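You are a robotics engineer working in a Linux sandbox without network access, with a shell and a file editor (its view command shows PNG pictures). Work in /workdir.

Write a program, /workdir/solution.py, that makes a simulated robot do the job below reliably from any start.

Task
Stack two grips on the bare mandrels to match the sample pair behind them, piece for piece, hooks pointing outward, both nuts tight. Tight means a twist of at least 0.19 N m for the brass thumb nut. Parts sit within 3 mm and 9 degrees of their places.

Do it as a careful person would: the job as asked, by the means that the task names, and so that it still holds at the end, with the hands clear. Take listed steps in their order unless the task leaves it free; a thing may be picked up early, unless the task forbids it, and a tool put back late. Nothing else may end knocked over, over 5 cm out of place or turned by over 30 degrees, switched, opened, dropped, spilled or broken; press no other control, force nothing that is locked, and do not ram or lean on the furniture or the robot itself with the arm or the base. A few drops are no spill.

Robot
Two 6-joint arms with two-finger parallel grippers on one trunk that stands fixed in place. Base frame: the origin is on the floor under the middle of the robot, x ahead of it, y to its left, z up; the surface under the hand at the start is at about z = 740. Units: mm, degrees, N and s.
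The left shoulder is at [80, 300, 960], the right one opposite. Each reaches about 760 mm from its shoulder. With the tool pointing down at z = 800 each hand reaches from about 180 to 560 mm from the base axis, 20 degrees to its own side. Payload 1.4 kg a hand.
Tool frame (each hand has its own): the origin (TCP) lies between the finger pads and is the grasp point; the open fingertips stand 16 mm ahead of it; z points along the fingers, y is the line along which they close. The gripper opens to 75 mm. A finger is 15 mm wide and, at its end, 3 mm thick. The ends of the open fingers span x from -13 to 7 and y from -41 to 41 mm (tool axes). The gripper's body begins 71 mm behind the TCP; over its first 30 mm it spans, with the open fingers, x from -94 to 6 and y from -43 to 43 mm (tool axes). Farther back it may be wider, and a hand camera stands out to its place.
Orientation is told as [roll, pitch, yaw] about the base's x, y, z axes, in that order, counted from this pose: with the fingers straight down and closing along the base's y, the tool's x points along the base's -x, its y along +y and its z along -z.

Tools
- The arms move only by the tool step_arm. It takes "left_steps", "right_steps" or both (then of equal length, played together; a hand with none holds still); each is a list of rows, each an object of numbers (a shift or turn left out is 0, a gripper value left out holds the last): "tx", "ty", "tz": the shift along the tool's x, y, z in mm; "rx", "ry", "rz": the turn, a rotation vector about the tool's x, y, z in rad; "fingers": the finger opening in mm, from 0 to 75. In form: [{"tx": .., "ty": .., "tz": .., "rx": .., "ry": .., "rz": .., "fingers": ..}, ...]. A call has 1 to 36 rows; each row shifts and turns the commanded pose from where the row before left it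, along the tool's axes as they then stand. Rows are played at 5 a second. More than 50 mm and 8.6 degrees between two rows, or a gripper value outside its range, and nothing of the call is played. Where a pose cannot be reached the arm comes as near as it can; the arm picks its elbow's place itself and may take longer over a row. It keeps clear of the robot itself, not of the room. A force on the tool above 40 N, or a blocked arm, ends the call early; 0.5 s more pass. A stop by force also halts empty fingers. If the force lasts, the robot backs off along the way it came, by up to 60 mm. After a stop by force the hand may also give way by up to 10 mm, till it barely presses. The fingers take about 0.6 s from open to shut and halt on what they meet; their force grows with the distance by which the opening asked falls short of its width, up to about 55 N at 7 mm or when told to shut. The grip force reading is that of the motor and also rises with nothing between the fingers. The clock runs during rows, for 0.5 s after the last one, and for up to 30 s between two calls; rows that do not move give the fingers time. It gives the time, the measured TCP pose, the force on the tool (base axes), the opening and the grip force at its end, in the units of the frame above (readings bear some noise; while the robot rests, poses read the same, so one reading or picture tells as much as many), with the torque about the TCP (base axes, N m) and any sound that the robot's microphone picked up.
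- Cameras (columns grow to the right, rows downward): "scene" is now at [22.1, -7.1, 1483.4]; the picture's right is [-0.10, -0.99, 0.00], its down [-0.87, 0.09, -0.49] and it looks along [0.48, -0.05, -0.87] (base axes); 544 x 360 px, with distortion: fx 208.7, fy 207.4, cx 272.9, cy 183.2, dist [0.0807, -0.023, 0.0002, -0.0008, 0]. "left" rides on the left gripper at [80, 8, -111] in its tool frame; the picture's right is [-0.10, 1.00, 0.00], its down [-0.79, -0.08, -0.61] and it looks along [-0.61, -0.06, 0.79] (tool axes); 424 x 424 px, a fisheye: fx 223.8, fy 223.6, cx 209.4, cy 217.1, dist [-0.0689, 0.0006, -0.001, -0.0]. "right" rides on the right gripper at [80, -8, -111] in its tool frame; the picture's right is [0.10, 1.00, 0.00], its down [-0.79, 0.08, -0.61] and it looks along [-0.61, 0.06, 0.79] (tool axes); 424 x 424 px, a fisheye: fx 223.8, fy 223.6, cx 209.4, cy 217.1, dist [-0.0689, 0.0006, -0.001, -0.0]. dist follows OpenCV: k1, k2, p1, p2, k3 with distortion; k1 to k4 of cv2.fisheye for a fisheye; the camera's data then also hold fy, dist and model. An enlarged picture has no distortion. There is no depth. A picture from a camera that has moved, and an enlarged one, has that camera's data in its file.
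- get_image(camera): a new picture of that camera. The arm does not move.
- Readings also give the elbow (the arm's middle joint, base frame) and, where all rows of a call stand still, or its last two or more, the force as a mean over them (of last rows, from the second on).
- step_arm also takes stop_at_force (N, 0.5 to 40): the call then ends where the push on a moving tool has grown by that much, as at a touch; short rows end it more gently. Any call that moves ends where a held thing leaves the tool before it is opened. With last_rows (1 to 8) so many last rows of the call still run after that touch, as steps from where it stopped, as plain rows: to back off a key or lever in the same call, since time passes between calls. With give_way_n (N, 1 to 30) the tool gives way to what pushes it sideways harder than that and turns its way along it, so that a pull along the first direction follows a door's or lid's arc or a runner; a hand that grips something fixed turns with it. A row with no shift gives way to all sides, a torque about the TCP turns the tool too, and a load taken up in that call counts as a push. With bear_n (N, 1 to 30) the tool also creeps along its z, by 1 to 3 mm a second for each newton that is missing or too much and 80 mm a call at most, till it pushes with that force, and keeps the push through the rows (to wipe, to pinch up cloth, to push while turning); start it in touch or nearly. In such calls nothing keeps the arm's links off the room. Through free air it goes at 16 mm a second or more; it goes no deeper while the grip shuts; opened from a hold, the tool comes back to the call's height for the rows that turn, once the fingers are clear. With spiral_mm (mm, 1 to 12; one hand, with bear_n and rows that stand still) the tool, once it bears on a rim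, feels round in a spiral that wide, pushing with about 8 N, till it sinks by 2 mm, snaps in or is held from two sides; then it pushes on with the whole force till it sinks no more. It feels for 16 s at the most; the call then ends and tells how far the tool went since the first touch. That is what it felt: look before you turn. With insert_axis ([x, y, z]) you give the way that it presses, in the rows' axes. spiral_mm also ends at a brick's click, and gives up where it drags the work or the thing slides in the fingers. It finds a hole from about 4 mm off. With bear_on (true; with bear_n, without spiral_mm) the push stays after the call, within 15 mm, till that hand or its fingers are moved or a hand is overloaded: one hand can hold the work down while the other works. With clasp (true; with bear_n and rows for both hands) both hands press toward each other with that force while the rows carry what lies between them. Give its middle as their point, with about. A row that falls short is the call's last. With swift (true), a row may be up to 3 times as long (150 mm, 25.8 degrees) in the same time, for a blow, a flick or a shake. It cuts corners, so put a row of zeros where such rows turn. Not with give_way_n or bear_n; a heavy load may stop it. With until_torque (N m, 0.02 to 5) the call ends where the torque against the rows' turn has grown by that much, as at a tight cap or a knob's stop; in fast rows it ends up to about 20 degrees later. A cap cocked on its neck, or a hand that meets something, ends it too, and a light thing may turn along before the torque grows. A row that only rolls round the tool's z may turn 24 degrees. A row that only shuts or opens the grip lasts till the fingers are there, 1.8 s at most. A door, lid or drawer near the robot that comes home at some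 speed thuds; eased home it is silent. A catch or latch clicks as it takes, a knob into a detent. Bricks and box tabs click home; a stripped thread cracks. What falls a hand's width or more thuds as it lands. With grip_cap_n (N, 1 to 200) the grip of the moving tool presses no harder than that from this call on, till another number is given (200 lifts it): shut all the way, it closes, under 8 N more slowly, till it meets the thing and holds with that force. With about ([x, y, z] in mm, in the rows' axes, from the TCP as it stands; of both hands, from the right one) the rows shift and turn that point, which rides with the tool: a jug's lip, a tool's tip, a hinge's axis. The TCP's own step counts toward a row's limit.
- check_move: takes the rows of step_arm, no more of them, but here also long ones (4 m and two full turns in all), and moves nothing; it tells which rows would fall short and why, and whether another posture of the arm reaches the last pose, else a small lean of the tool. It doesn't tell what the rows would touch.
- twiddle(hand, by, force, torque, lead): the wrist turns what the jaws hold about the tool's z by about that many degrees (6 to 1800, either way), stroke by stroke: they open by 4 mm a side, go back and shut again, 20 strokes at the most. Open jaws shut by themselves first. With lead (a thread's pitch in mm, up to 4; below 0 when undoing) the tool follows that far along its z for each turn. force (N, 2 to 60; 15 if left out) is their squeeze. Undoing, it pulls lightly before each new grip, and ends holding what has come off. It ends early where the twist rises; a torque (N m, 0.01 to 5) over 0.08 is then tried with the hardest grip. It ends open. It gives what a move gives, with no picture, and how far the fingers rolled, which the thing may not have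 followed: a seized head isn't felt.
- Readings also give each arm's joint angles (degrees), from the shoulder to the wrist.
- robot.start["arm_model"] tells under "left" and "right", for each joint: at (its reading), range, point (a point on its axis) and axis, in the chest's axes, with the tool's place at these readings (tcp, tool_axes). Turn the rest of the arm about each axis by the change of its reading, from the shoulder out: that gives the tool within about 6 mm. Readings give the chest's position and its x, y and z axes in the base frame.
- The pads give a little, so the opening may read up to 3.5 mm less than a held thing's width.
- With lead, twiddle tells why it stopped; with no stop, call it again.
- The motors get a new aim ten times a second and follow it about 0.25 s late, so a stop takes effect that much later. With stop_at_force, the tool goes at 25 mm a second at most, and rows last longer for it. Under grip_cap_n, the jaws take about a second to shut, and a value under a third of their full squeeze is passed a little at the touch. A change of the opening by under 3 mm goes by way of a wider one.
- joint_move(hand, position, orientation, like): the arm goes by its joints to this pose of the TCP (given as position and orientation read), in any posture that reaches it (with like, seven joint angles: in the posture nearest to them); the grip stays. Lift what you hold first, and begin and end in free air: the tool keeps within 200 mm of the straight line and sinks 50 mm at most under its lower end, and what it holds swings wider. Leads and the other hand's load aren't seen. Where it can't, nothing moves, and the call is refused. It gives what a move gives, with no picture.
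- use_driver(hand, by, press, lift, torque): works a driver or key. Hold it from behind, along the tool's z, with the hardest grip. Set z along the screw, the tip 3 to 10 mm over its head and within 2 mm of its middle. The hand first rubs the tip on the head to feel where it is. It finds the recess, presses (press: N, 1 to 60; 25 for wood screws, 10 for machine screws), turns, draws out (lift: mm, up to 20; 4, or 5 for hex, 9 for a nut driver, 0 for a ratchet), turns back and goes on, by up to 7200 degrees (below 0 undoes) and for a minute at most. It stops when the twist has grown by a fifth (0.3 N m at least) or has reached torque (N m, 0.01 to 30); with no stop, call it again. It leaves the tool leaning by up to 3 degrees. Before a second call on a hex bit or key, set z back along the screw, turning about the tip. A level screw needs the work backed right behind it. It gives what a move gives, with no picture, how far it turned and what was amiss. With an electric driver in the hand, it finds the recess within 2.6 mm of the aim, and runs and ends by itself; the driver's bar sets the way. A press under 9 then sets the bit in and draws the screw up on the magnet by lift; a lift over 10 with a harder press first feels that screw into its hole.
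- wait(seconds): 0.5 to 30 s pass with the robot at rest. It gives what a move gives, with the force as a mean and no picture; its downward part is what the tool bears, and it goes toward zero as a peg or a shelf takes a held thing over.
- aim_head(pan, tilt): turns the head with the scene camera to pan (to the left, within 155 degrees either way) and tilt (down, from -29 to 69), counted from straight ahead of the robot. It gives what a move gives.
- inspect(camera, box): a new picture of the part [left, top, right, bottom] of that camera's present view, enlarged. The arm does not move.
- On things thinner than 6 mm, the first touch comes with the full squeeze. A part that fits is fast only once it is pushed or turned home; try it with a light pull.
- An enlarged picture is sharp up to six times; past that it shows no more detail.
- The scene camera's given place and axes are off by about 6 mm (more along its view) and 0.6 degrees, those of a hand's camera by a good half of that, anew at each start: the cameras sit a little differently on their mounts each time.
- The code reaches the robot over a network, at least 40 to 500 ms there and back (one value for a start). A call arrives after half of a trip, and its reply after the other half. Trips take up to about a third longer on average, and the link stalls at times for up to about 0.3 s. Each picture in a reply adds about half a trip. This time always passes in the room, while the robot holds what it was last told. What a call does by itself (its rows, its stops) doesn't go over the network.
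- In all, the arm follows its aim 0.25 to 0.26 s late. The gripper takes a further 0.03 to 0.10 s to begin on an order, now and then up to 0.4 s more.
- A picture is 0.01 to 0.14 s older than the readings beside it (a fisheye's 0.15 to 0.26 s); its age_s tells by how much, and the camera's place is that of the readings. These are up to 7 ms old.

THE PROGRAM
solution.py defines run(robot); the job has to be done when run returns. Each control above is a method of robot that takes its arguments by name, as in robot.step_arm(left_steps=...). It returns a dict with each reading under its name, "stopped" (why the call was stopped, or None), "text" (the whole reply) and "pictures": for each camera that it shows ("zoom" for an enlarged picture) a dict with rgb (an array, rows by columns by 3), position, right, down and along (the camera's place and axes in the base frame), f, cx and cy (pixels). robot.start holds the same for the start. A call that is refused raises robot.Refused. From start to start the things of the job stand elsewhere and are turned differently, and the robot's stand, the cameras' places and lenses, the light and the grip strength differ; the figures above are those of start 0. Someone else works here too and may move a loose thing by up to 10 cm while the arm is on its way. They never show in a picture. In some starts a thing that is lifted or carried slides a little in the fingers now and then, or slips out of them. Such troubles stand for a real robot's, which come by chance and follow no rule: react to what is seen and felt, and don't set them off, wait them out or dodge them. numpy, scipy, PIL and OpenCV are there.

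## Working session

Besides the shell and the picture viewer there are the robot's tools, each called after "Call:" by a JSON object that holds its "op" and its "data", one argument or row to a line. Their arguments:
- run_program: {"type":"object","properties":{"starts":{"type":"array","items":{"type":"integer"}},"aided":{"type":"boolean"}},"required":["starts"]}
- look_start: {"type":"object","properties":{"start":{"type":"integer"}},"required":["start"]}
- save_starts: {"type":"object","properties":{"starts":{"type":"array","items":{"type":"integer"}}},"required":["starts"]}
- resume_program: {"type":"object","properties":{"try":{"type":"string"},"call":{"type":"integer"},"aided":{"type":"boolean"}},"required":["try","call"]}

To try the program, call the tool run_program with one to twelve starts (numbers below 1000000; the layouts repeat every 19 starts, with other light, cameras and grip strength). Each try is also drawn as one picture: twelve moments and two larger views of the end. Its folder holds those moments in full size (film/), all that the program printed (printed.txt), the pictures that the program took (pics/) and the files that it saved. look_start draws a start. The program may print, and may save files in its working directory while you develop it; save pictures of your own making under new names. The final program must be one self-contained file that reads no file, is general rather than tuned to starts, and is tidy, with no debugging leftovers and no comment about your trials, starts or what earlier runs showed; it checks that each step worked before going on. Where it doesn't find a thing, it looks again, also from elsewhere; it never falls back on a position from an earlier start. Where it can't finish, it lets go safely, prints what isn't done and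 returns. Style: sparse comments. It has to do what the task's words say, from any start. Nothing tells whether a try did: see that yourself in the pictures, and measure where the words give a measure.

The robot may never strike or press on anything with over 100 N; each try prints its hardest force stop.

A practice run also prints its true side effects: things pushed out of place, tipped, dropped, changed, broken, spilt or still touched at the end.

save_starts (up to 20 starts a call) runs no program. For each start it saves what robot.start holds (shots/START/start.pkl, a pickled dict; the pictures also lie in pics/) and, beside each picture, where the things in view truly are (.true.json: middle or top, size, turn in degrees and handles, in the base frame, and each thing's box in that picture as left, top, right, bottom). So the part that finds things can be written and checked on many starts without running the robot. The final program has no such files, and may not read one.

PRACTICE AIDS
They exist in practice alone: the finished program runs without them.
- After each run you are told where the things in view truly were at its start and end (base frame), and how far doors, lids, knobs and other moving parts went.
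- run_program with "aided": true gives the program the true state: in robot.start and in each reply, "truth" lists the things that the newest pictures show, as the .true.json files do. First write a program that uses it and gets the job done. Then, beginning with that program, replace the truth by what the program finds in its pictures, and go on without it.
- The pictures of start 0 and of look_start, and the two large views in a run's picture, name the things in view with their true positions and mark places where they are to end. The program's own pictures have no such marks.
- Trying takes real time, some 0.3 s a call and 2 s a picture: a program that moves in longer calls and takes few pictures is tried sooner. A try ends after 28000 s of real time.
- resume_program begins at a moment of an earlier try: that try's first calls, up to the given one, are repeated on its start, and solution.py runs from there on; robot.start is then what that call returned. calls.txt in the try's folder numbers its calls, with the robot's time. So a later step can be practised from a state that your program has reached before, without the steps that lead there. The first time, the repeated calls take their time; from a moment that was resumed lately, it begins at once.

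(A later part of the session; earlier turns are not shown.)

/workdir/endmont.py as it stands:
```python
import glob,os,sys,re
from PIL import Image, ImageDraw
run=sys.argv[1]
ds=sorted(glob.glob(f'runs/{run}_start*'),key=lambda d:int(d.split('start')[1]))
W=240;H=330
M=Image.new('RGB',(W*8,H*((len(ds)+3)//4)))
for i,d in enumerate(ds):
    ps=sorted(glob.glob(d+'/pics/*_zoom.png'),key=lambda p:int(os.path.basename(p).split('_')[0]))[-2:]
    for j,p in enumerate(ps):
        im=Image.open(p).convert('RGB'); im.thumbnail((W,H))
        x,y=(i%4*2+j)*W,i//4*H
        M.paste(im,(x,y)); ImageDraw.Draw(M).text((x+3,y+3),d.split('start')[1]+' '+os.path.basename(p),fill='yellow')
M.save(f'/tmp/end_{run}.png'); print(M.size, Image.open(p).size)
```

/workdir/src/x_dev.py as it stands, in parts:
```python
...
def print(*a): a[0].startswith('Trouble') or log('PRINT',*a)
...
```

Call:
{"op": "run_program", "data": {
  "starts": [114,115,116,117,118,119,120,121,122,123,124,125]
}}

```text
start 114: the program ran to its end; ended at 1928 s after 991 calls; force stops 0; side effects: none; picture: runs/055_start114/film.png
truly, at the start (base frame, mm): brass ferrule middle [578.0, 15.0, 748.0], turned 123.0 degrees; black horn ring middle [673.0, -214.0, 744.0], turned -156.0 degrees; white bone ring middle [550.0, -107.0, 744.0], turned 37.0 degrees; dark grip block middle [399.0, -75.0, 760.0], turned 84.0 degrees; white bone ring middle [345.0, -464.0, 744.0], turned 78.0 degrees; black horn ring middle [292.0, 237.0, 744.0], turned -147.0 degrees; dark hooked pommel middle [396.0, 93.0, 756.0], turned -99.0 degrees; brass end ring middle [334.0, -386.0, 744.0], turned -64.0 degrees; steel ferrule middle [450.0, 367.0, 748.0], turned -29.0 degrees; red resin ring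 middle [566.0, -249.0, 744.0], turned 13.0 degrees; pale grip block middle [557.0, 262.0, 754.0], turned -148.0 degrees; black horn ring middle [429.0, -176.0, 744.0], turned 177.0 degrees; pale grip block middle [355.0, -4.0, 754.0], turned 156.0 degrees; red resin ring middle [308.0, -294.0, 744.0], turned 115.0 degrees; pale hooked pommel middle [560.0, 380.0, 756.0], turned 64.0 degrees; brass thumb nut middle [438.0, -340.0, 746.0], turned 30.0 degrees
truly, at the end (base frame, mm): brass ferrule middle [495.0, 60.0, 764.0], turned 90.0 degrees; black horn ring middle [495.0, -60.0, 812.0], turned -90.0 degrees; white bone ring middle [495.0, 60.0, 784.0], turned 90.0 degrees; dark grip block middle [495.0, 60.0, 808.0], turned 90.0 degrees; white bone ring middle [495.0, 60.0, 832.0], turned 90.0 degrees; black horn ring middle [495.0, 60.0, 840.0], turned 90.0 degrees; dark hooked pommel middle [495.0, 72.0, 860.0], turned 90.0 degrees; brass end ring middle [495.0, 60.0, 880.0], turned -90.0 degrees; steel ferrule middle [495.0, -60.0, 764.0], turned 90.0 degrees; red resin ring middle [495.0, -59.0, 776.0], turned 90.0 degrees; pale grip block middle [495.0, -60.0, 830.0], turned 90.0 degrees; black horn ring middle [495.0, 60.0, 776.0], turned 90.0 degrees; pale grip block middle [495.0, -59.0, 794.0], turned -91.0 degrees; red resin ring middle [495.0, -60.0, 848.0], turned -90.0 degrees; pale hooked pommel middle [495.0, -72.0, 868.0], turned -91.0 degrees; brass thumb nut middle [495.0, 60.0, 890.0], turned -43.0 degrees
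Trouble: the nut is not between the fingers.

start 115: the program ran to its end; ended at 1637 s after 912 calls; force stops 0; side effects: none; picture: runs/055_start115/film.png
truly, at the start (base frame, mm): brass ferrule middle [270.0, 704.0, 748.0], turned 173.0 degrees; black horn ring middle [306.0, 244.0, 744.0], turned 35.0 degrees; white bone ring middle [583.0, 362.0, 744.0], turned -55.0 degrees; dark grip block middle [452.0, 116.0, 760.0], turned 105.0 degrees; white bone ring middle [297.0, -25.0, 744.0], turned -166.0 degrees; black horn ring middle [392.0, 578.0, 744.0], turned -92.0 degrees; dark hooked pommel middle [275.0, 471.0, 756.0], turned 80.0 degrees; brass end ring middle [497.0, -137.0, 744.0], turned -12.0 degrees; steel ferrule middle [333.0, 321.0, 748.0], turned -172.0 degrees; red resin ring middle [315.0, 99.0, 744.0], turned 42.0 degrees; pale grip block middle [473.0, 464.0, 754.0], turned 3.0 degrees; black horn ring middle [554.0, 248.0, 744.0], turned -39.0 degrees; pale grip block middle [504.0, 368.0, 754.0], turned -92.0 degrees; red resin ring middle [662.0, 105.0, 744.0], turned 80.0 degrees; pale hooked pommel middle [461.0, 619.0, 756.0], turned 145.0 degrees; brass thumb nut middle [394.0, 71.0, 746.0], turned -91.0 degrees
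truly, at the end (base frame, mm): brass ferrule middle [445.0, 360.0, 764.0], turned -90.0 degrees; black horn ring middle [445.0, 360.0, 776.0], turned 91.0 degrees; white bone ring middle [445.0, 360.0, 784.0], turned 90.0 degrees; dark grip block middle [445.0, 360.0, 808.0], turned -90.0 degrees; white bone ring middle [445.0, 360.0, 832.0], turned -90.0 degrees; black horn ring middle [445.0, 240.0, 812.0], turned 90.0 degrees; dark hooked pommel middle [445.0, 372.0, 860.0], turned 90.0 degrees; brass end ring middle [445.0, 359.0, 880.0], turned -90.0 degrees; steel ferrule middle [445.0, 240.0, 764.0], turned 90.0 degrees; red resin ring middle [445.0, 240.0, 776.0], turned -91.0 degrees; pale grip block middle [445.0, 240.0, 830.0], turned -91.0 degrees; black horn ring middle [445.0, 360.0, 840.0], turned 90.0 degrees; pale grip block middle [445.0, 240.0, 794.0], turned -90.0 degrees; red resin ring middle [445.0, 240.0, 848.0], turned 89.0 degrees; pale hooked pommel middle [445.0, 228.0, 868.0], turned -90.0 degrees; brass thumb nut middle [445.0, 360.0, 890.0], turned 123.0 degrees
Trouble: the dark pommel is not where it was.
Trouble: the left arm stopped: stopped in row 9 (left hand): the held thing left the tool; the commanded pose is now the measured one.
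Trouble: the brass ring is not seen on its mandrel.
The left grip is stacked and tight, but could not be seen to match the sample.

start 116: the program ran to its end; ended at 2482 s after 1142 calls; force stops 0; side effects: none; picture: runs/055_start116/film.png
truly, at the start (base frame, mm): brass ferrule middle [493.0, -150.0, 748.0], turned 10.0 degrees; black horn ring middle [595.0, -192.0, 744.0], turned 175.0 degrees; white bone ring middle [487.0, 175.0, 744.0], turned -179.0 degrees; dark grip block middle [413.0, 7.0, 760.0], turned 10.0 degrees; white bone ring middle [650.0, -128.0, 744.0], turned 69.0 degrees; black horn ring middle [476.0, 335.0, 744.0], turned -24.0 degrees; dark hooked pommel middle [358.0, 270.0, 756.0], turned -157.0 degrees; brass end ring middle [634.0, -388.0, 744.0], turned 97.0 degrees; steel ferrule middle [351.0, -5.0, 748.0], turned -73.0 degrees; red resin ring middle [600.0, 22.0, 744.0], turned -95.0 degrees; pale grip block middle [531.0, 254.0, 754.0], turned -19.0 degrees; black horn ring middle [315.0, -231.0, 744.0], turned -107.0 degrees; pale grip block middle [575.0, -62.0, 754.0], turned -177.0 degrees; red resin ring middle [299.0, -114.0, 744.0], turned 179.0 degrees; pale hooked pommel middle [561.0, 177.0, 756.0], turned -115.0 degrees; brass thumb nut middle [415.0, -385.0, 746.0], turned -103.0 degrees
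truly, at the end (base frame, mm): brass ferrule middle [495.0, 60.0, 764.0], turned 90.0 degrees; black horn ring middle [495.0, -60.0, 812.0], turned -91.0 degrees; white bone ring middle [495.0, 60.0, 784.0], turned 89.0 degrees; dark grip block middle [495.0, 60.0, 808.0], turned -90.0 degrees; white bone ring middle [495.0, 60.0, 832.0], turned 89.0 degrees; black horn ring middle [495.0, 60.0, 776.0], turned -90.0 degrees; dark hooked pommel middle [495.0, 72.0, 860.0], turned 90.0 degrees; brass end ring middle [495.0, 60.0, 880.0], turned 90.0 degrees; steel ferrule middle [495.0, -60.0, 764.0], turned -90.0 degrees; red resin ring middle [495.0, -60.0, 848.0], turned -91.0 degrees; pale grip block middle [495.0, -60.0, 830.0], turned -89.0 degrees; black horn ring middle [495.0, 60.0, 840.0], turned -91.0 degrees; pale grip block middle [495.0, -60.0, 794.0], turned -91.0 degrees; red resin ring middle [495.0, -60.0, 776.0], turned -90.0 degrees; pale hooked pommel middle [495.0, -72.0, 868.0], turned -90.0 degrees; brass thumb nut middle [495.0, 60.0, 890.0], turned -160.0 degrees
Trouble: the right arm stopped: stopped in row 1 (right hand): the held thing left the tool; the commanded pose is now the measured one.
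Trouble: the right arm stopped: stopped in row 10 (right hand): the held thing left the tool; the commanded pose is now the measured one.

start 117: the program ran to its end; ended at 1893 s after 1102 calls; force stops 1, the hardest at 40 N; side effects: none; picture: runs/055_start117/film.png
truly, at the start (base frame, mm): brass ferrule middle [480.0, 327.0, 748.0], turned -134.0 degrees; black horn ring middle [598.0, -328.0, 744.0], turned -4.0 degrees; white bone ring middle [287.0, 253.0, 744.0], turned -46.0 degrees; dark grip block middle [311.0, -324.0, 760.0], turned -66.0 degrees; white bone ring middle [260.0, -137.0, 744.0], turned -91.0 degrees; black horn ring middle [491.0, 394.0, 744.0], turned 149.0 degrees; dark hooked pommel middle [355.0, 148.0, 756.0], turned -78.0 degrees; brass end ring middle [702.0, -253.0, 744.0], turned 25.0 degrees; steel ferrule middle [626.0, 348.0, 748.0], turned -33.0 degrees; red resin ring middle [386.0, 17.0, 744.0], turned 23.0 degrees; pale grip block middle [557.0, 325.0, 754.0], turned 101.0 degrees; black horn ring middle [607.0, -96.0, 744.0], turned -43.0 degrees; pale grip block middle [640.0, 235.0, 754.0], turned 53.0 degrees; red resin ring middle [585.0, 34.0, 744.0], turned -46.0 degrees; pale hooked pommel middle [559.0, 158.0, 756.0], turned 43.0 degrees; brass thumb nut middle [508.0, -199.0, 746.0], turned -52.0 degrees
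truly, at the end (base frame, mm): brass ferrule middle [495.0, 110.0, 764.0], turned 89.0 degrees; black horn ring middle [495.0, -10.0, 812.0], turned 90.0 degrees; white bone ring middle [495.0, 110.0, 832.0], turned -89.0 degrees; dark grip block middle [495.0, 110.0, 808.0], turned 90.0 degrees; white bone ring middle [495.0, 110.0, 784.0], turned -90.0 degrees; black horn ring middle [495.0, 110.0, 776.0], turned 89.0 degrees; dark hooked pommel middle [495.0, 122.0, 860.0], turned 90.0 degrees; brass end ring middle [496.0, 109.0, 880.0], turned 90.0 degrees; steel ferrule middle [495.0, -10.0, 764.0], turned 90.0 degrees; red resin ring middle [495.0, -10.0, 776.0], turned 90.0 degrees; pale grip block middle [495.0, -10.0, 794.0], turned 91.0 degrees; black horn ring middle [495.0, 110.0, 840.0], turned -90.0 degrees; pale grip block middle [495.0, -10.0, 830.0], turned 90.0 degrees; red resin ring middle [495.0, -10.0, 848.0], turned 90.0 degrees; pale hooked pommel middle [496.0, -22.0, 868.0], turned -87.0 degrees; brass thumb nut middle [495.0, -10.0, 890.0], turned -63.0 degrees
Trouble: the brass ring is not seen on its mandrel.

start 118: the program ran to its end; ended at 2036 s after 1024 calls; force stops 0; side effects: none; picture: runs/055_start118/film.png
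truly, at the start (base frame, mm): brass ferrule middle [641.0, 139.0, 748.0], turned -162.0 degrees; black horn ring middle [597.0, -72.0, 744.0], turned -33.0 degrees; white bone ring middle [486.0, 277.0, 744.0], turned 124.0 degrees; dark grip block middle [548.0, -264.0, 760.0], turned -50.0 degrees; white bone ring middle [417.0, -9.0, 744.0], turned -11.0 degrees; black horn ring middle [570.0, 146.0, 744.0], turned -118.0 degrees; dark hooked pommel middle [357.0, 146.0, 756.0], turned 148.0 degrees; brass end ring middle [501.0, -97.0, 744.0], turned 175.0 degrees; steel ferrule middle [615.0, 507.0, 748.0], turned -14.0 degrees; red resin ring middle [550.0, 71.0, 744.0], turned -175.0 degrees; pale grip block middle [397.0, 307.0, 754.0], turned -20.0 degrees; black horn ring middle [630.0, -145.0, 744.0], turned 124.0 degrees; pale grip block middle [438.0, 199.0, 754.0], turned 3.0 degrees; red resin ring middle [336.0, -338.0, 744.0], turned 112.0 degrees; pale hooked pommel middle [626.0, 241.0, 756.0], turned 60.0 degrees; brass thumb nut middle [538.0, -345.0, 746.0], turned -71.0 degrees
truly, at the end (base frame, mm): brass ferrule middle [495.0, 110.0, 764.0], turned 90.0 degrees; black horn ring middle [495.0, 110.0, 840.0], turned -91.0 degrees; white bone ring middle [495.0, 110.0, 784.0], turned 92.0 degrees; dark grip block middle [495.0, 110.0, 808.0], turned 89.0 degrees; white bone ring middle [495.0, 110.0, 832.0], turned -90.0 degrees; black horn ring middle [495.0, -10.0, 812.0], turned -91.0 degrees; dark hooked pommel middle [495.0, 122.0, 860.0], turned 90.0 degrees; brass end ring middle [495.0, 110.0, 880.0], turned 90.0 degrees; steel ferrule middle [495.0, -10.0, 764.0], turned -90.0 degrees; red resin ring middle [495.0, -10.0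, 776.0], turned 90.0 degrees; pale grip block middle [495.0, -10.0, 794.0], turned -91.0 degrees; black horn ring middle [495.0, 110.0, 776.0], turned 91.0 degrees; pale grip block middle [495.0, -10.0, 830.0], turned 90.0 degrees; red resin ring middle [495.0, -10.0, 848.0], turned -90.0 degrees; pale hooked pommel middle [495.0, -22.0, 868.0], turned -88.0 degrees; brass thumb nut middle [495.0, -10.0, 890.0], turned -42.0 degrees
Trouble: the red ring is not where it was.

start 119: the program ran to its end; ended at 2238 s after 1049 calls; force stops 0; side effects: none; picture: runs/055_start119/film.png
truly, at the start (base frame, mm): brass ferrule middle [328.0, 225.0, 748.0], turned -109.0 degrees; black horn ring middle [459.0, -186.0, 744.0], turned -77.0 degrees; white bone ring middle [417.0, 393.0, 744.0], turned 66.0 degrees; dark grip block middle [544.0, -226.0, 760.0], turned 51.0 degrees; white bone ring middle [657.0, -157.0, 744.0], turned 143.0 degrees; black horn ring middle [552.0, 64.0, 744.0], turned 168.0 degrees; dark hooked pommel middle [740.0, 324.0, 756.0], turned -89.0 degrees; brass end ring middle [551.0, -150.0, 744.0], turned 115.0 degrees; steel ferrule middle [392.0, 72.0, 748.0], turned 113.0 degrees; red resin ring middle [360.0, 9.0, 744.0], turned 18.0 degrees; pale grip block middle [281.0, 6.0, 754.0], turned -2.0 degrees; black horn ring middle [359.0, -260.0, 744.0], turned -22.0 degrees; pale grip block middle [525.0, 137.0, 754.0], turned 101.0 degrees; red resin ring middle [515.0, -383.0, 744.0], turned 175.0 degrees; pale hooked pommel middle [625.0, 63.0, 756.0], turned -8.0 degrees; brass thumb nut middle [592.0, -358.0, 746.0], turned 156.0 degrees
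truly, at the end (base frame, mm): brass ferrule middle [495.0, 60.0, 764.0], turned 90.0 degrees; black horn ring middle [495.0, 60.0, 840.0], turned -90.0 degrees; white bone ring middle [495.0, 60.0, 784.0], turned -90.0 degrees; dark grip block middle [495.0, 60.0, 808.0], turned -91.0 degrees; white bone ring middle [495.0, 60.0, 832.0], turned 90.0 degrees; black horn ring middle [495.0, 60.0, 776.0], turned 90.0 degrees; dark hooked pommel middle [495.0, 72.0, 860.0], turned 90.0 degrees; brass end ring middle [495.0, 61.0, 880.0], turned 90.0 degrees; steel ferrule middle [495.0, -60.0, 764.0], turned 90.0 degrees; red resin ring middle [495.0, -60.0, 848.0], turned 88.0 degrees; pale grip block middle [495.0, -60.0, 794.0], turned 89.0 degrees; black horn ring middle [495.0, -60.0, 812.0], turned 90.0 degrees; pale grip block middle [495.0, -60.0, 830.0], turned 88.0 degrees; red resin ring middle [495.0, -60.0, 776.0], turned -91.0 degrees; pale hooked pommel middle [495.0, -72.0, 868.0], turned -91.0 degrees; brass thumb nut middle [495.0, -60.0, 890.0], turned 151.0 degrees
Trouble: the pale pommel is not where it was.
Trouble: the brass nut is not where it was.
Trouble: the brass nut is not where it was.

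start 120: the program ran to its end; ended at 1635 s after 982 calls; force stops 0; side effects: none; picture: runs/055_start120/film.png
truly, at the start (base frame, mm): brass ferrule middle [584.0, -96.0, 748.0], turned 147.0 degrees; black horn ring middle [534.0, -213.0, 744.0], turned 72.0 degrees; white bone ring middle [493.0, 104.0, 744.0], turned -60.0 degrees; dark grip block middle [409.0, -378.0, 760.0], turned 87.0 degrees; white bone ring middle [385.0, -225.0, 744.0], turned 106.0 degrees; black horn ring middle [735.0, 189.0, 744.0], turned -133.0 degrees; dark hooked pommel middle [447.0, 312.0, 756.0], turned -75.0 degrees; brass end ring middle [501.0, -453.0, 744.0], turned -49.0 degrees; steel ferrule middle [555.0, -27.0, 748.0], turned -43.0 degrees; red resin ring middle [357.0, -70.0, 744.0], turned -175.0 degrees; pale grip block middle [329.0, 64.0, 754.0], turned -152.0 degrees; black horn ring middle [650.0, -16.0, 744.0], turned 137.0 degrees; pale grip block middle [400.0, -156.0, 754.0], turned -41.0 degrees; red resin ring middle [723.0, -283.0, 744.0], turned 47.0 degrees; pale hooked pommel middle [513.0, 236.0, 756.0], turned 157.0 degrees; brass thumb nut middle [474.0, -324.0, 746.0], turned -129.0 degrees
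truly, at the end (base frame, mm): brass ferrule middle [495.0, 10.0, 764.0], turned -90.0 degrees; black horn ring middle [495.0, -110.0, 812.0], turned 90.0 degrees; white bone ring middle [495.0, 10.0, 832.0], turned -91.0 degrees; dark grip block middle [495.0, 10.0, 808.0], turned -92.0 degrees; white bone ring middle [495.0, 10.0, 784.0], turned 90.0 degrees; black horn ring middle [495.0, 10.0, 840.0], turned 89.0 degrees; dark hooked pommel middle [495.0, 23.0, 860.0], turned 90.0 degrees; brass end ring middle [495.0, 9.0, 880.0], turned 90.0 degrees; steel ferrule middle [495.0, -110.0, 764.0], turned 90.0 degrees; red resin ring middle [495.0, -110.0, 776.0], turned -90.0 degrees; pale grip block middle [495.0, -110.0, 830.0], turned -89.0 degrees; black horn ring middle [495.0, 10.0, 776.0], turned 89.0 degrees; pale grip block middle [495.0, -109.0, 794.0], turned 91.0 degrees; red resin ring middle [495.0, -110.0, 848.0], turned 90.0 degrees; pale hooked pommel middle [494.0, -122.0, 868.0], turned -91.0 degrees; brass thumb nut middle [495.0, -110.0, 890.0], turned -134.0 degrees
Trouble: the dark pommel is not where it was.
Trouble: the brass nut is not where it was.

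start 121: the program ran to its end; ended at 1688 s after 924 calls; force stops 0; side effects: none; picture: runs/055_start121/film.png
truly, at the start (base frame, mm): brass ferrule middle [555.0, 349.0, 748.0], turned -10.0 degrees; black horn ring middle [474.0, -33.0, 744.0], turned -48.0 degrees; white bone ring middle [571.0, 208.0, 744.0], turned 126.0 degrees; dark grip block middle [341.0, -209.0, 760.0], turned 15.0 degrees; white bone ring middle [544.0, -108.0, 744.0], turned 38.0 degrees; black horn ring middle [520.0, 472.0, 744.0], turned 25.0 degrees; dark hooked pommel middle [364.0, 263.0, 756.0], turned -172.0 degrees; brass end ring middle [400.0, 23.0, 744.0], turned 32.0 degrees; steel ferrule middle [552.0, 287.0, 748.0], turned -57.0 degrees; red resin ring middle [368.0, 159.0, 744.0], turned 115.0 degrees; pale grip block middle [678.0, 335.0, 754.0], turned 61.0 degrees; black horn ring middle [604.0, 51.0, 744.0], turned -141.0 degrees; pale grip block middle [347.0, 402.0, 754.0], turned 10.0 degrees; red resin ring middle [364.0, -83.0, 744.0], turned 158.0 degrees; pale hooked pommel middle [374.0, 493.0, 756.0], turned -139.0 degrees; brass thumb nut middle [601.0, -141.0, 746.0], turned 61.0 degrees
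truly, at the end (base frame, mm): brass ferrule middle [495.0, 160.0, 764.0], turned -89.0 degrees; black horn ring middle [495.0, 40.0, 812.0], turned -90.0 degrees; white bone ring middle [495.0, 160.0, 784.0], turned 91.0 degrees; dark grip block middle [495.0, 160.0, 808.0], turned 90.0 degrees; white bone ring middle [495.0, 160.0, 832.0], turned 90.0 degrees; black horn ring middle [495.0, 160.0, 776.0], turned -89.0 degrees; dark hooked pommel middle [495.0, 172.0, 860.0], turned 88.0 degrees; brass end ring middle [495.0, 160.0, 880.0], turned -90.0 degrees; steel ferrule middle [495.0, 40.0, 764.0], turned -90.0 degrees; red resin ring middle [495.0, 40.0, 776.0], turned 90.0 degrees; pale grip block middle [495.0, 40.0, 830.0], turned 90.0 degrees; black horn ring middle [495.0, 160.0, 840.0], turned -90.0 degrees; pale grip block middle [495.0, 40.0, 794.0], turned -89.0 degrees; red resin ring middle [495.0, 40.0, 848.0], turned 89.0 degrees; pale hooked pommel middle [495.0, 28.0, 868.0], turned -91.0 degrees; brass thumb nut middle [495.0, 40.0, 890.0], turned 40.0 degrees

start 122: the program ran to its end; ended at 1677 s after 934 calls; force stops 0; side effects: none; picture: runs/055_start122/film.png
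truly, at the start (base frame, mm): brass ferrule middle [470.0, 172.0, 748.0], turned 29.0 degrees; black horn ring middle [558.0, -434.0, 744.0], turned 31.0 degrees; white bone ring middle [574.0, -22.0, 744.0], turned 67.0 degrees; dark grip block middle [360.0, -209.0, 760.0], turned 176.0 degrees; white bone ring middle [307.0, -90.0, 744.0], turned -168.0 degrees; black horn ring middle [640.0, 354.0, 744.0], turned 39.0 degrees; dark hooked pommel middle [643.0, 191.0, 756.0], turned -85.0 degrees; brass end ring middle [417.0, -258.0, 744.0], turned 89.0 degrees; steel ferrule middle [568.0, 269.0, 748.0], turned -41.0 degrees; red resin ring middle [371.0, -152.0, 744.0], turned -159.0 degrees; pale grip block middle [320.0, 241.0, 754.0], turned 68.0 degrees; black horn ring middle [674.0, -155.0, 744.0], turned 64.0 degrees; pale grip block middle [386.0, 69.0, 754.0], turned 79.0 degrees; red resin ring middle [381.0, -372.0, 744.0], turned -131.0 degrees; pale hooked pommel middle [568.0, 144.0, 756.0], turned -100.0 degrees; brass thumb nut middle [531.0, -229.0, 746.0], turned 47.0 degrees
truly, at the end (base frame, mm): brass ferrule middle [495.0, 60.0, 764.0], turned -90.0 degrees; black horn ring middle [495.0, -60.0, 812.0], turned 90.0 degrees; white bone ring middle [495.0, 60.0, 832.0], turned 89.0 degrees; dark grip block middle [495.0, 60.0, 808.0], turned -90.0 degrees; white bone ring middle [495.0, 60.0, 784.0], turned -90.0 degrees; black horn ring middle [495.0, 60.0, 776.0], turned -90.0 degrees; dark hooked pommel middle [495.0, 72.0, 860.0], turned 90.0 degrees; brass end ring middle [495.0, 59.0, 880.0], turned 90.0 degrees; steel ferrule middle [495.0, -60.0, 764.0], turned -90.0 degrees; red resin ring middle [495.0, -60.0, 848.0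], turned -91.0 degrees; pale grip block middle [495.0, -60.0, 794.0], turned 90.0 degrees; black horn ring middle [495.0, 60.0, 840.0], turned 89.0 degrees; pale grip block middle [495.0, -60.0, 830.0], turned 90.0 degrees; red resin ring middle [495.0, -60.0, 776.0], turned -90.0 degrees; pale hooked pommel middle [495.0, -72.0, 868.0], turned -89.0 degrees; brass thumb nut middle [495.0, -60.0, 890.0], turned 61.0 degrees

start 123: the program ran to its end; ended at 2099 s after 1044 calls; force stops 0; side effects: none; picture: runs/055_start123/film.png
truly, at the start (base frame, mm): brass ferrule middle [295.0, 302.0, 748.0], turned -137.0 degrees; black horn ring middle [601.0, -33.0, 744.0], turned -176.0 degrees; white bone ring middle [349.0, 235.0, 744.0], turned -15.0 degrees; dark grip block middle [772.0, -269.0, 760.0], turned 18.0 degrees; white bone ring middle [376.0, -255.0, 744.0], turned -176.0 degrees; black horn ring middle [426.0, 246.0, 744.0], turned 48.0 degrees; dark hooked pommel middle [418.0, 116.0, 756.0], turned -143.0 degrees; brass end ring middle [478.0, -218.0, 744.0], turned -38.0 degrees; steel ferrule middle [545.0, 140.0, 748.0], turned 157.0 degrees; red resin ring middle [334.0, -95.0, 744.0], turned -114.0 degrees; pale grip block middle [631.0, 200.0, 754.0], turned 113.0 degrees; black horn ring middle [594.0, -515.0, 744.0], turned 65.0 degrees; pale grip block middle [405.0, -180.0, 754.0], turned -168.0 degrees; red resin ring middle [546.0, -183.0, 744.0], turned 18.0 degrees; pale hooked pommel middle [540.0, 258.0, 756.0], turned -158.0 degrees; brass thumb nut middle [458.0, -315.0, 746.0], turned 96.0 degrees
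truly, at the end (base frame, mm): brass ferrule middle [495.0, 10.0, 764.0], turned 90.0 degrees; black horn ring middle [495.0, 10.0, 840.0], turned -90.0 degrees; white bone ring middle [495.0, 10.0, 784.0], turned -90.0 degrees; dark grip block middle [495.0, 10.0, 808.0], turned 88.0 degrees; white bone ring middle [495.0, 10.0, 832.0], turned -91.0 degrees; black horn ring middle [495.0, -110.0, 812.0], turned -90.0 degrees; dark hooked pommel middle [495.0, 23.0, 860.0], turned 90.0 degrees; brass end ring middle [496.0, 9.0, 880.0], turned 91.0 degrees; steel ferrule middle [495.0, -110.0, 764.0], turned 89.0 degrees; red resin ring middle [495.0, -110.0, 776.0], turned -90.0 degrees; pale grip block middle [495.0, -110.0, 830.0], turned 90.0 degrees; black horn ring middle [495.0, 10.0, 776.0], turned 90.0 degrees; pale grip block middle [495.0, -110.0, 794.0], turned -90.0 degrees; red resin ring middle [495.0, -110.0, 848.0], turned 90.0 degrees; pale hooked pommel middle [495.0, -122.0, 868.0], turned -91.0 degrees; brass thumb nut middle [495.0, 10.0, 890.0], turned 39.0 degrees
Trouble: the black ring is not where it was.
Trouble: the brass ring is not seen on its mandrel.

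start 124: the program ran to its end; ended at 1838 s after 935 calls; force stops 0; side effects: none; picture: runs/055_start124/film.png
truly, at the start (base frame, mm): brass ferrule middle [599.0, 227.0, 748.0], turned -68.0 degrees; black horn ring middle [567.0, -236.0, 744.0], turned 108.0 degrees; white bone ring middle [350.0, 171.0, 744.0], turned 106.0 degrees; dark grip block middle [334.0, -76.0, 760.0], turned -10.0 degrees; white bone ring middle [462.0, -228.0, 744.0], turned -94.0 degrees; black horn ring middle [461.0, 296.0, 744.0], turned -8.0 degrees; dark hooked pommel middle [422.0, 70.0, 756.0], turned 77.0 degrees; brass end ring middle [290.0, -262.0, 744.0], turned -39.0 degrees; steel ferrule middle [682.0, 239.0, 748.0], turned 68.0 degrees; red resin ring middle [530.0, -349.0, 744.0], turned -105.0 degrees; pale grip block middle [543.0, 370.0, 754.0], turned 5.0 degrees; black horn ring middle [613.0, -22.0, 744.0], turned 21.0 degrees; pale grip block middle [455.0, 180.0, 754.0], turned 0.0 degrees; red resin ring middle [580.0, 68.0, 744.0], turned -177.0 degrees; pale hooked pommel middle [283.0, 261.0, 756.0], turned 22.0 degrees; brass thumb nut middle [644.0, -279.0, 746.0], turned -122.0 degrees
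truly, at the end (base frame, mm): brass ferrule middle [495.0, 110.0, 764.0], turned -89.0 degrees; black horn ring middle [495.0, -10.0, 812.0], turned -93.0 degrees; white bone ring middle [495.0, 110.0, 784.0], turned 90.0 degrees; dark grip block middle [495.0, 110.0, 808.0], turned -90.0 degrees; white bone ring middle [495.0, 110.0, 832.0], turned -90.0 degrees; black horn ring middle [495.0, 110.0, 776.0], turned -89.0 degrees; dark hooked pommel middle [496.0, 122.0, 860.0], turned 87.0 degrees; brass end ring middle [495.0, 110.0, 880.0], turned -90.0 degrees; steel ferrule middle [495.0, -10.0, 764.0], turned 89.0 degrees; red resin ring middle [495.0, -10.0, 776.0], turned -90.0 degrees; pale grip block middle [495.0, -10.0, 794.0], turned -91.0 degrees; black horn ring middle [495.0, 110.0, 840.0], turned 90.0 degrees; pale grip block middle [495.0, -10.0, 830.0], turned 90.0 degrees; red resin ring middle [495.0, -10.0, 848.0], turned 90.0 degrees; pale hooked pommel middle [495.0, -22.0, 868.0], turned -89.0 degrees; brass thumb nut middle [495.0, 110.0, 890.0], turned 165.0 degrees

start 125: the program ran to its end; ended at 1634 s after 864 calls; force stops 0; side effects: none; picture: runs/055_start125/film.png
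truly, at the start (base frame, mm): brass ferrule middle [435.0, 330.0, 748.0], turned 167.0 degrees; black horn ring middle [547.0, 147.0, 744.0], turned -160.0 degrees; white bone ring middle [362.0, -43.0, 744.0], turned 180.0 degrees; dark grip block middle [413.0, -274.0, 760.0], turned -174.0 degrees; white bone ring middle [533.0, -231.0, 744.0], turned 100.0 degrees; black horn ring middle [477.0, 404.0, 744.0], turned -163.0 degrees; dark hooked pommel middle [565.0, -112.0, 756.0], turned 109.0 degrees; brass end ring middle [546.0, 42.0, 744.0], turned 90.0 degrees; steel ferrule middle [586.0, 273.0, 748.0], turned 52.0 degrees; red resin ring middle [397.0, -117.0, 744.0], turned -92.0 degrees; pale grip block middle [759.0, 259.0, 754.0], turned -115.0 degrees; black horn ring middle [595.0, -467.0, 744.0], turned 17.0 degrees; pale grip block middle [402.0, 96.0, 754.0], turned 11.0 degrees; red resin ring middle [350.0, -394.0, 744.0], turned 57.0 degrees; pale hooked pommel middle [428.0, 193.0, 756.0], turned 12.0 degrees; brass thumb nut middle [601.0, -238.0, 746.0], turned -85.0 degrees
truly, at the end (base frame, mm): brass ferrule middle [495.0, 60.0, 764.0], turned 90.0 degrees; black horn ring middle [495.0, 60.0, 840.0], turned 90.0 degrees; white bone ring middle [495.0, 60.0, 784.0], turned 90.0 degrees; dark grip block middle [495.0, 61.0, 808.0], turned -90.0 degrees; white bone ring middle [495.0, 61.0, 832.0], turned -90.0 degrees; black horn ring middle [495.0, 60.0, 776.0], turned 90.0 degrees; dark hooked pommel middle [495.0, 72.0, 860.0], turned 91.0 degrees; brass end ring middle [494.0, 60.0, 880.0], turned 90.0 degrees; steel ferrule middle [495.0, -60.0, 764.0], turned -90.0 degrees; red resin ring middle [495.0, -60.0, 776.0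], turned -90.0 degrees; pale grip block middle [495.0, -60.0, 830.0], turned -89.0 degrees; black horn ring middle [495.0, -60.0, 812.0], turned 89.0 degrees; pale grip block middle [495.0, -60.0, 794.0], turned 90.0 degrees; red resin ring middle [495.0, -60.0, 848.0], turned 91.0 degrees; pale hooked pommel middle [495.0, -72.0, 868.0], turned -90.0 degrees; brass thumb nut middle [495.0, 60.0, 890.0], turned -158.0 degrees
```

```bash
cd /workdir; python3 endmont.py 055; cat incid.py; for s in 114 115 116 117; do echo == $s; grep -v -E '^\S+ +\S+ +\S+ +\S+ *$' runs/055_start$s/calls.txt | head; done; head -3 runs/055_start117/calls.txt
```

```text
(1920, 990) (544, 358)
import glob,os,sys,json
import numpy as np
from PIL import Image, ImageDraw
run=sys.argv[1]
rows=[]
for s in sys.argv[2:]:
    d=f'runs/{run}_start{s}'
    ps=sorted(glob.glob(d+'/pics/*.png'),key=lambda p:int(os.path.basename(p).split('_')[0]))
    def head(p):
        j=json.load(open(p[:-3]+'json'))
        pos=j.get('position') or j.get('pos')
        return pos[2]>1350 and 'zoom' in p
    hs=[head(p) for p in ps]
    k=20
    while k<len(ps)-6:
        if all(hs[k:k+6]):
            rows.append((s,ps[k-5:k])); print(s,os.path.basename(ps[k])); k+=6
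        else: k+=1
W=300
M=Image.new('RGB',(W*5,W*len(rows)))
for i,(s,ps) in enumerate(rows):
    for j,p in enumerate(ps):
        im=Image.open(p).convert('RGB'); im.thumbnail((W,W))
        M.paste(im,(j*W,i*W)); ImageDraw.Draw(M).text((j*W+3,i*W+3),s+' '+os.path.basename(p),fill='yellow')
M.save('/tmp/incid.png')
== 114
== 115
== 116
== 117
1 0.1 s inspect
2 2.7 s joint_move
3 2.8 s inspect
```

View /tmp/end_055.png

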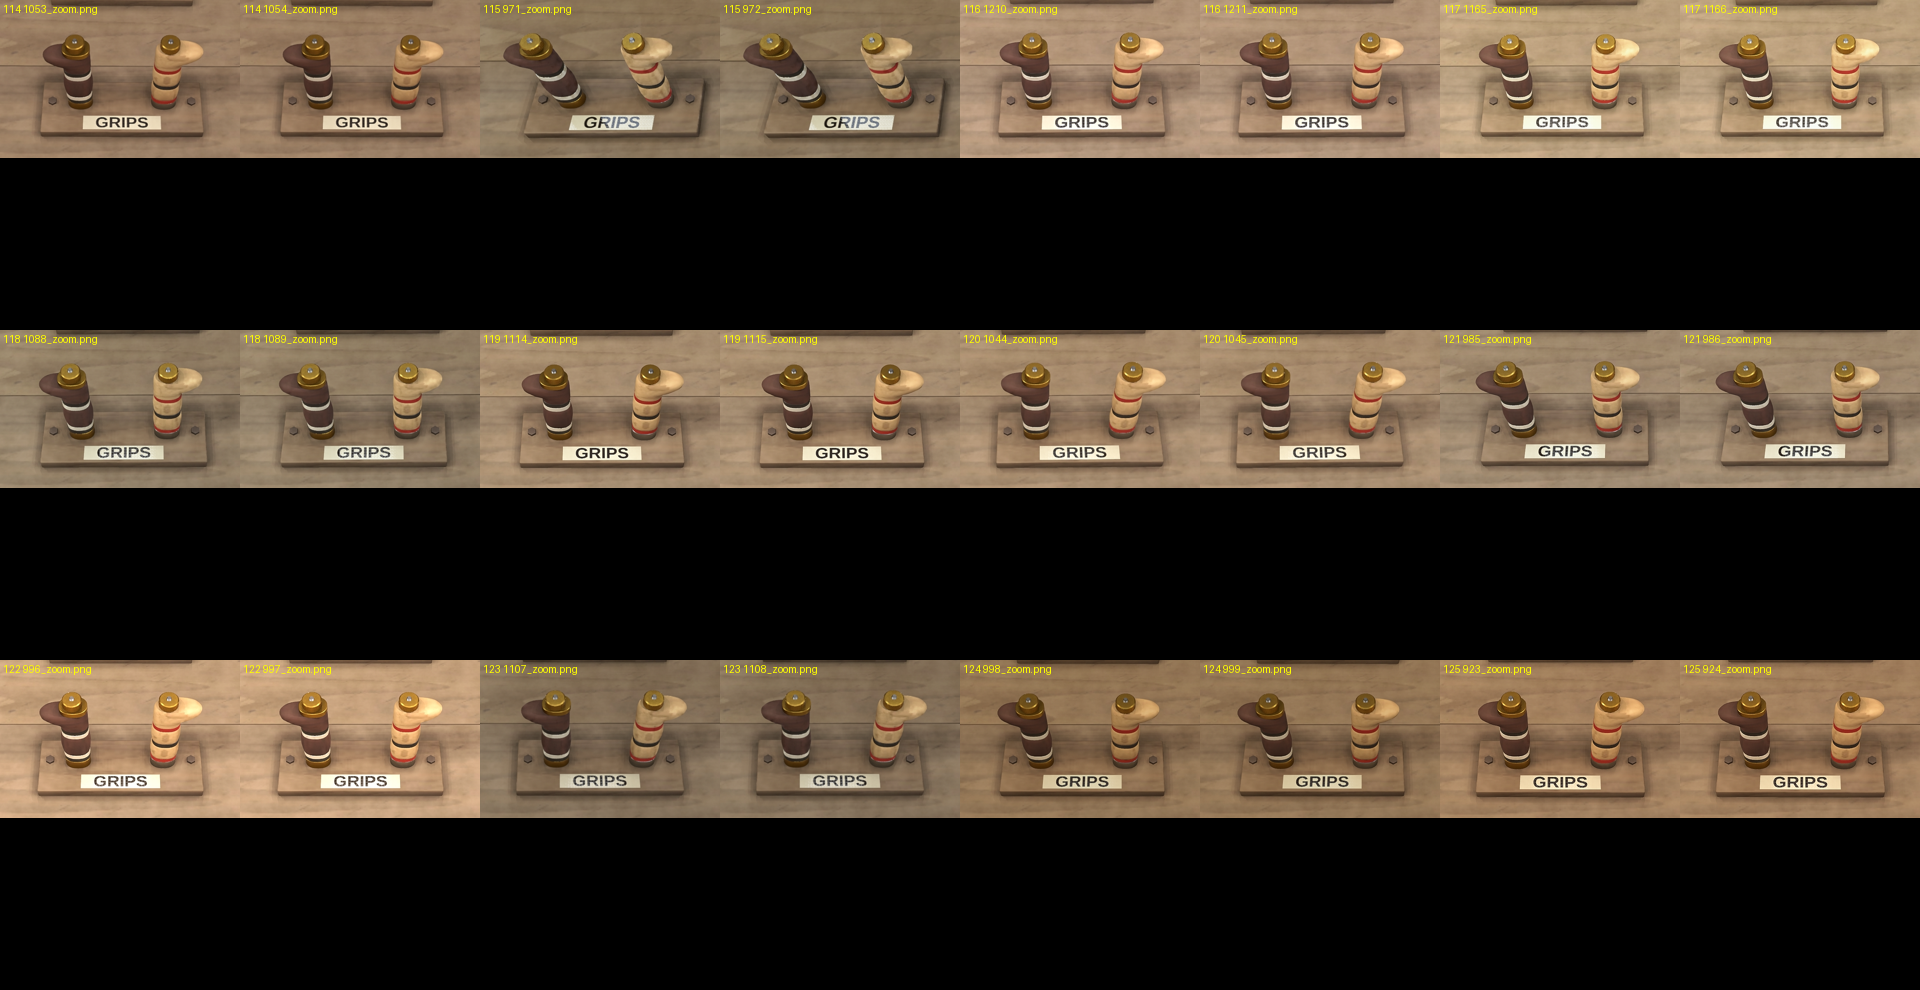

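```bash
cd /workdir; python3 incid.py 055 114 115 116 117 123; python3 - <<'E'
import itertools
for s in (117,114):
    L=[l.split() for l in open(f'runs/055_start{s}/calls.txt')]
    print('==',s)
    # long stretches without pictures = screwing
    k=0;out=[]
    for key,g in itertools.groupby(L,key=lambda l:l[3] in('step_arm','joint_move')):
        g=list(g)
        if key and len(g)>22: out.append((g[0][0],g[-1][0],g[0][1],g[-1][1],[l[0] for l in g if l[3]=='joint_move']))
    for o in out: print(o)
E
```

```text
114 565_zoom.png
115 417_zoom.png
115 492_zoom.png
115 539_zoom.png
116 356_zoom.png
116 885_zoom.png
117 928_zoom.png
123 168_zoom.png
123 864_zoom.png
== 117
('500', '653', '802.5', '1080.1', ['616'])
('978', '1095', '1638.0', '1882.3', ['1061'])
== 114
('395', '513', '736.8', '1011.8', [])
('523', '564', '1048.2', '1100.5', ['530'])
('858', '989', '1642.6', '1926.7', ['950'])
```

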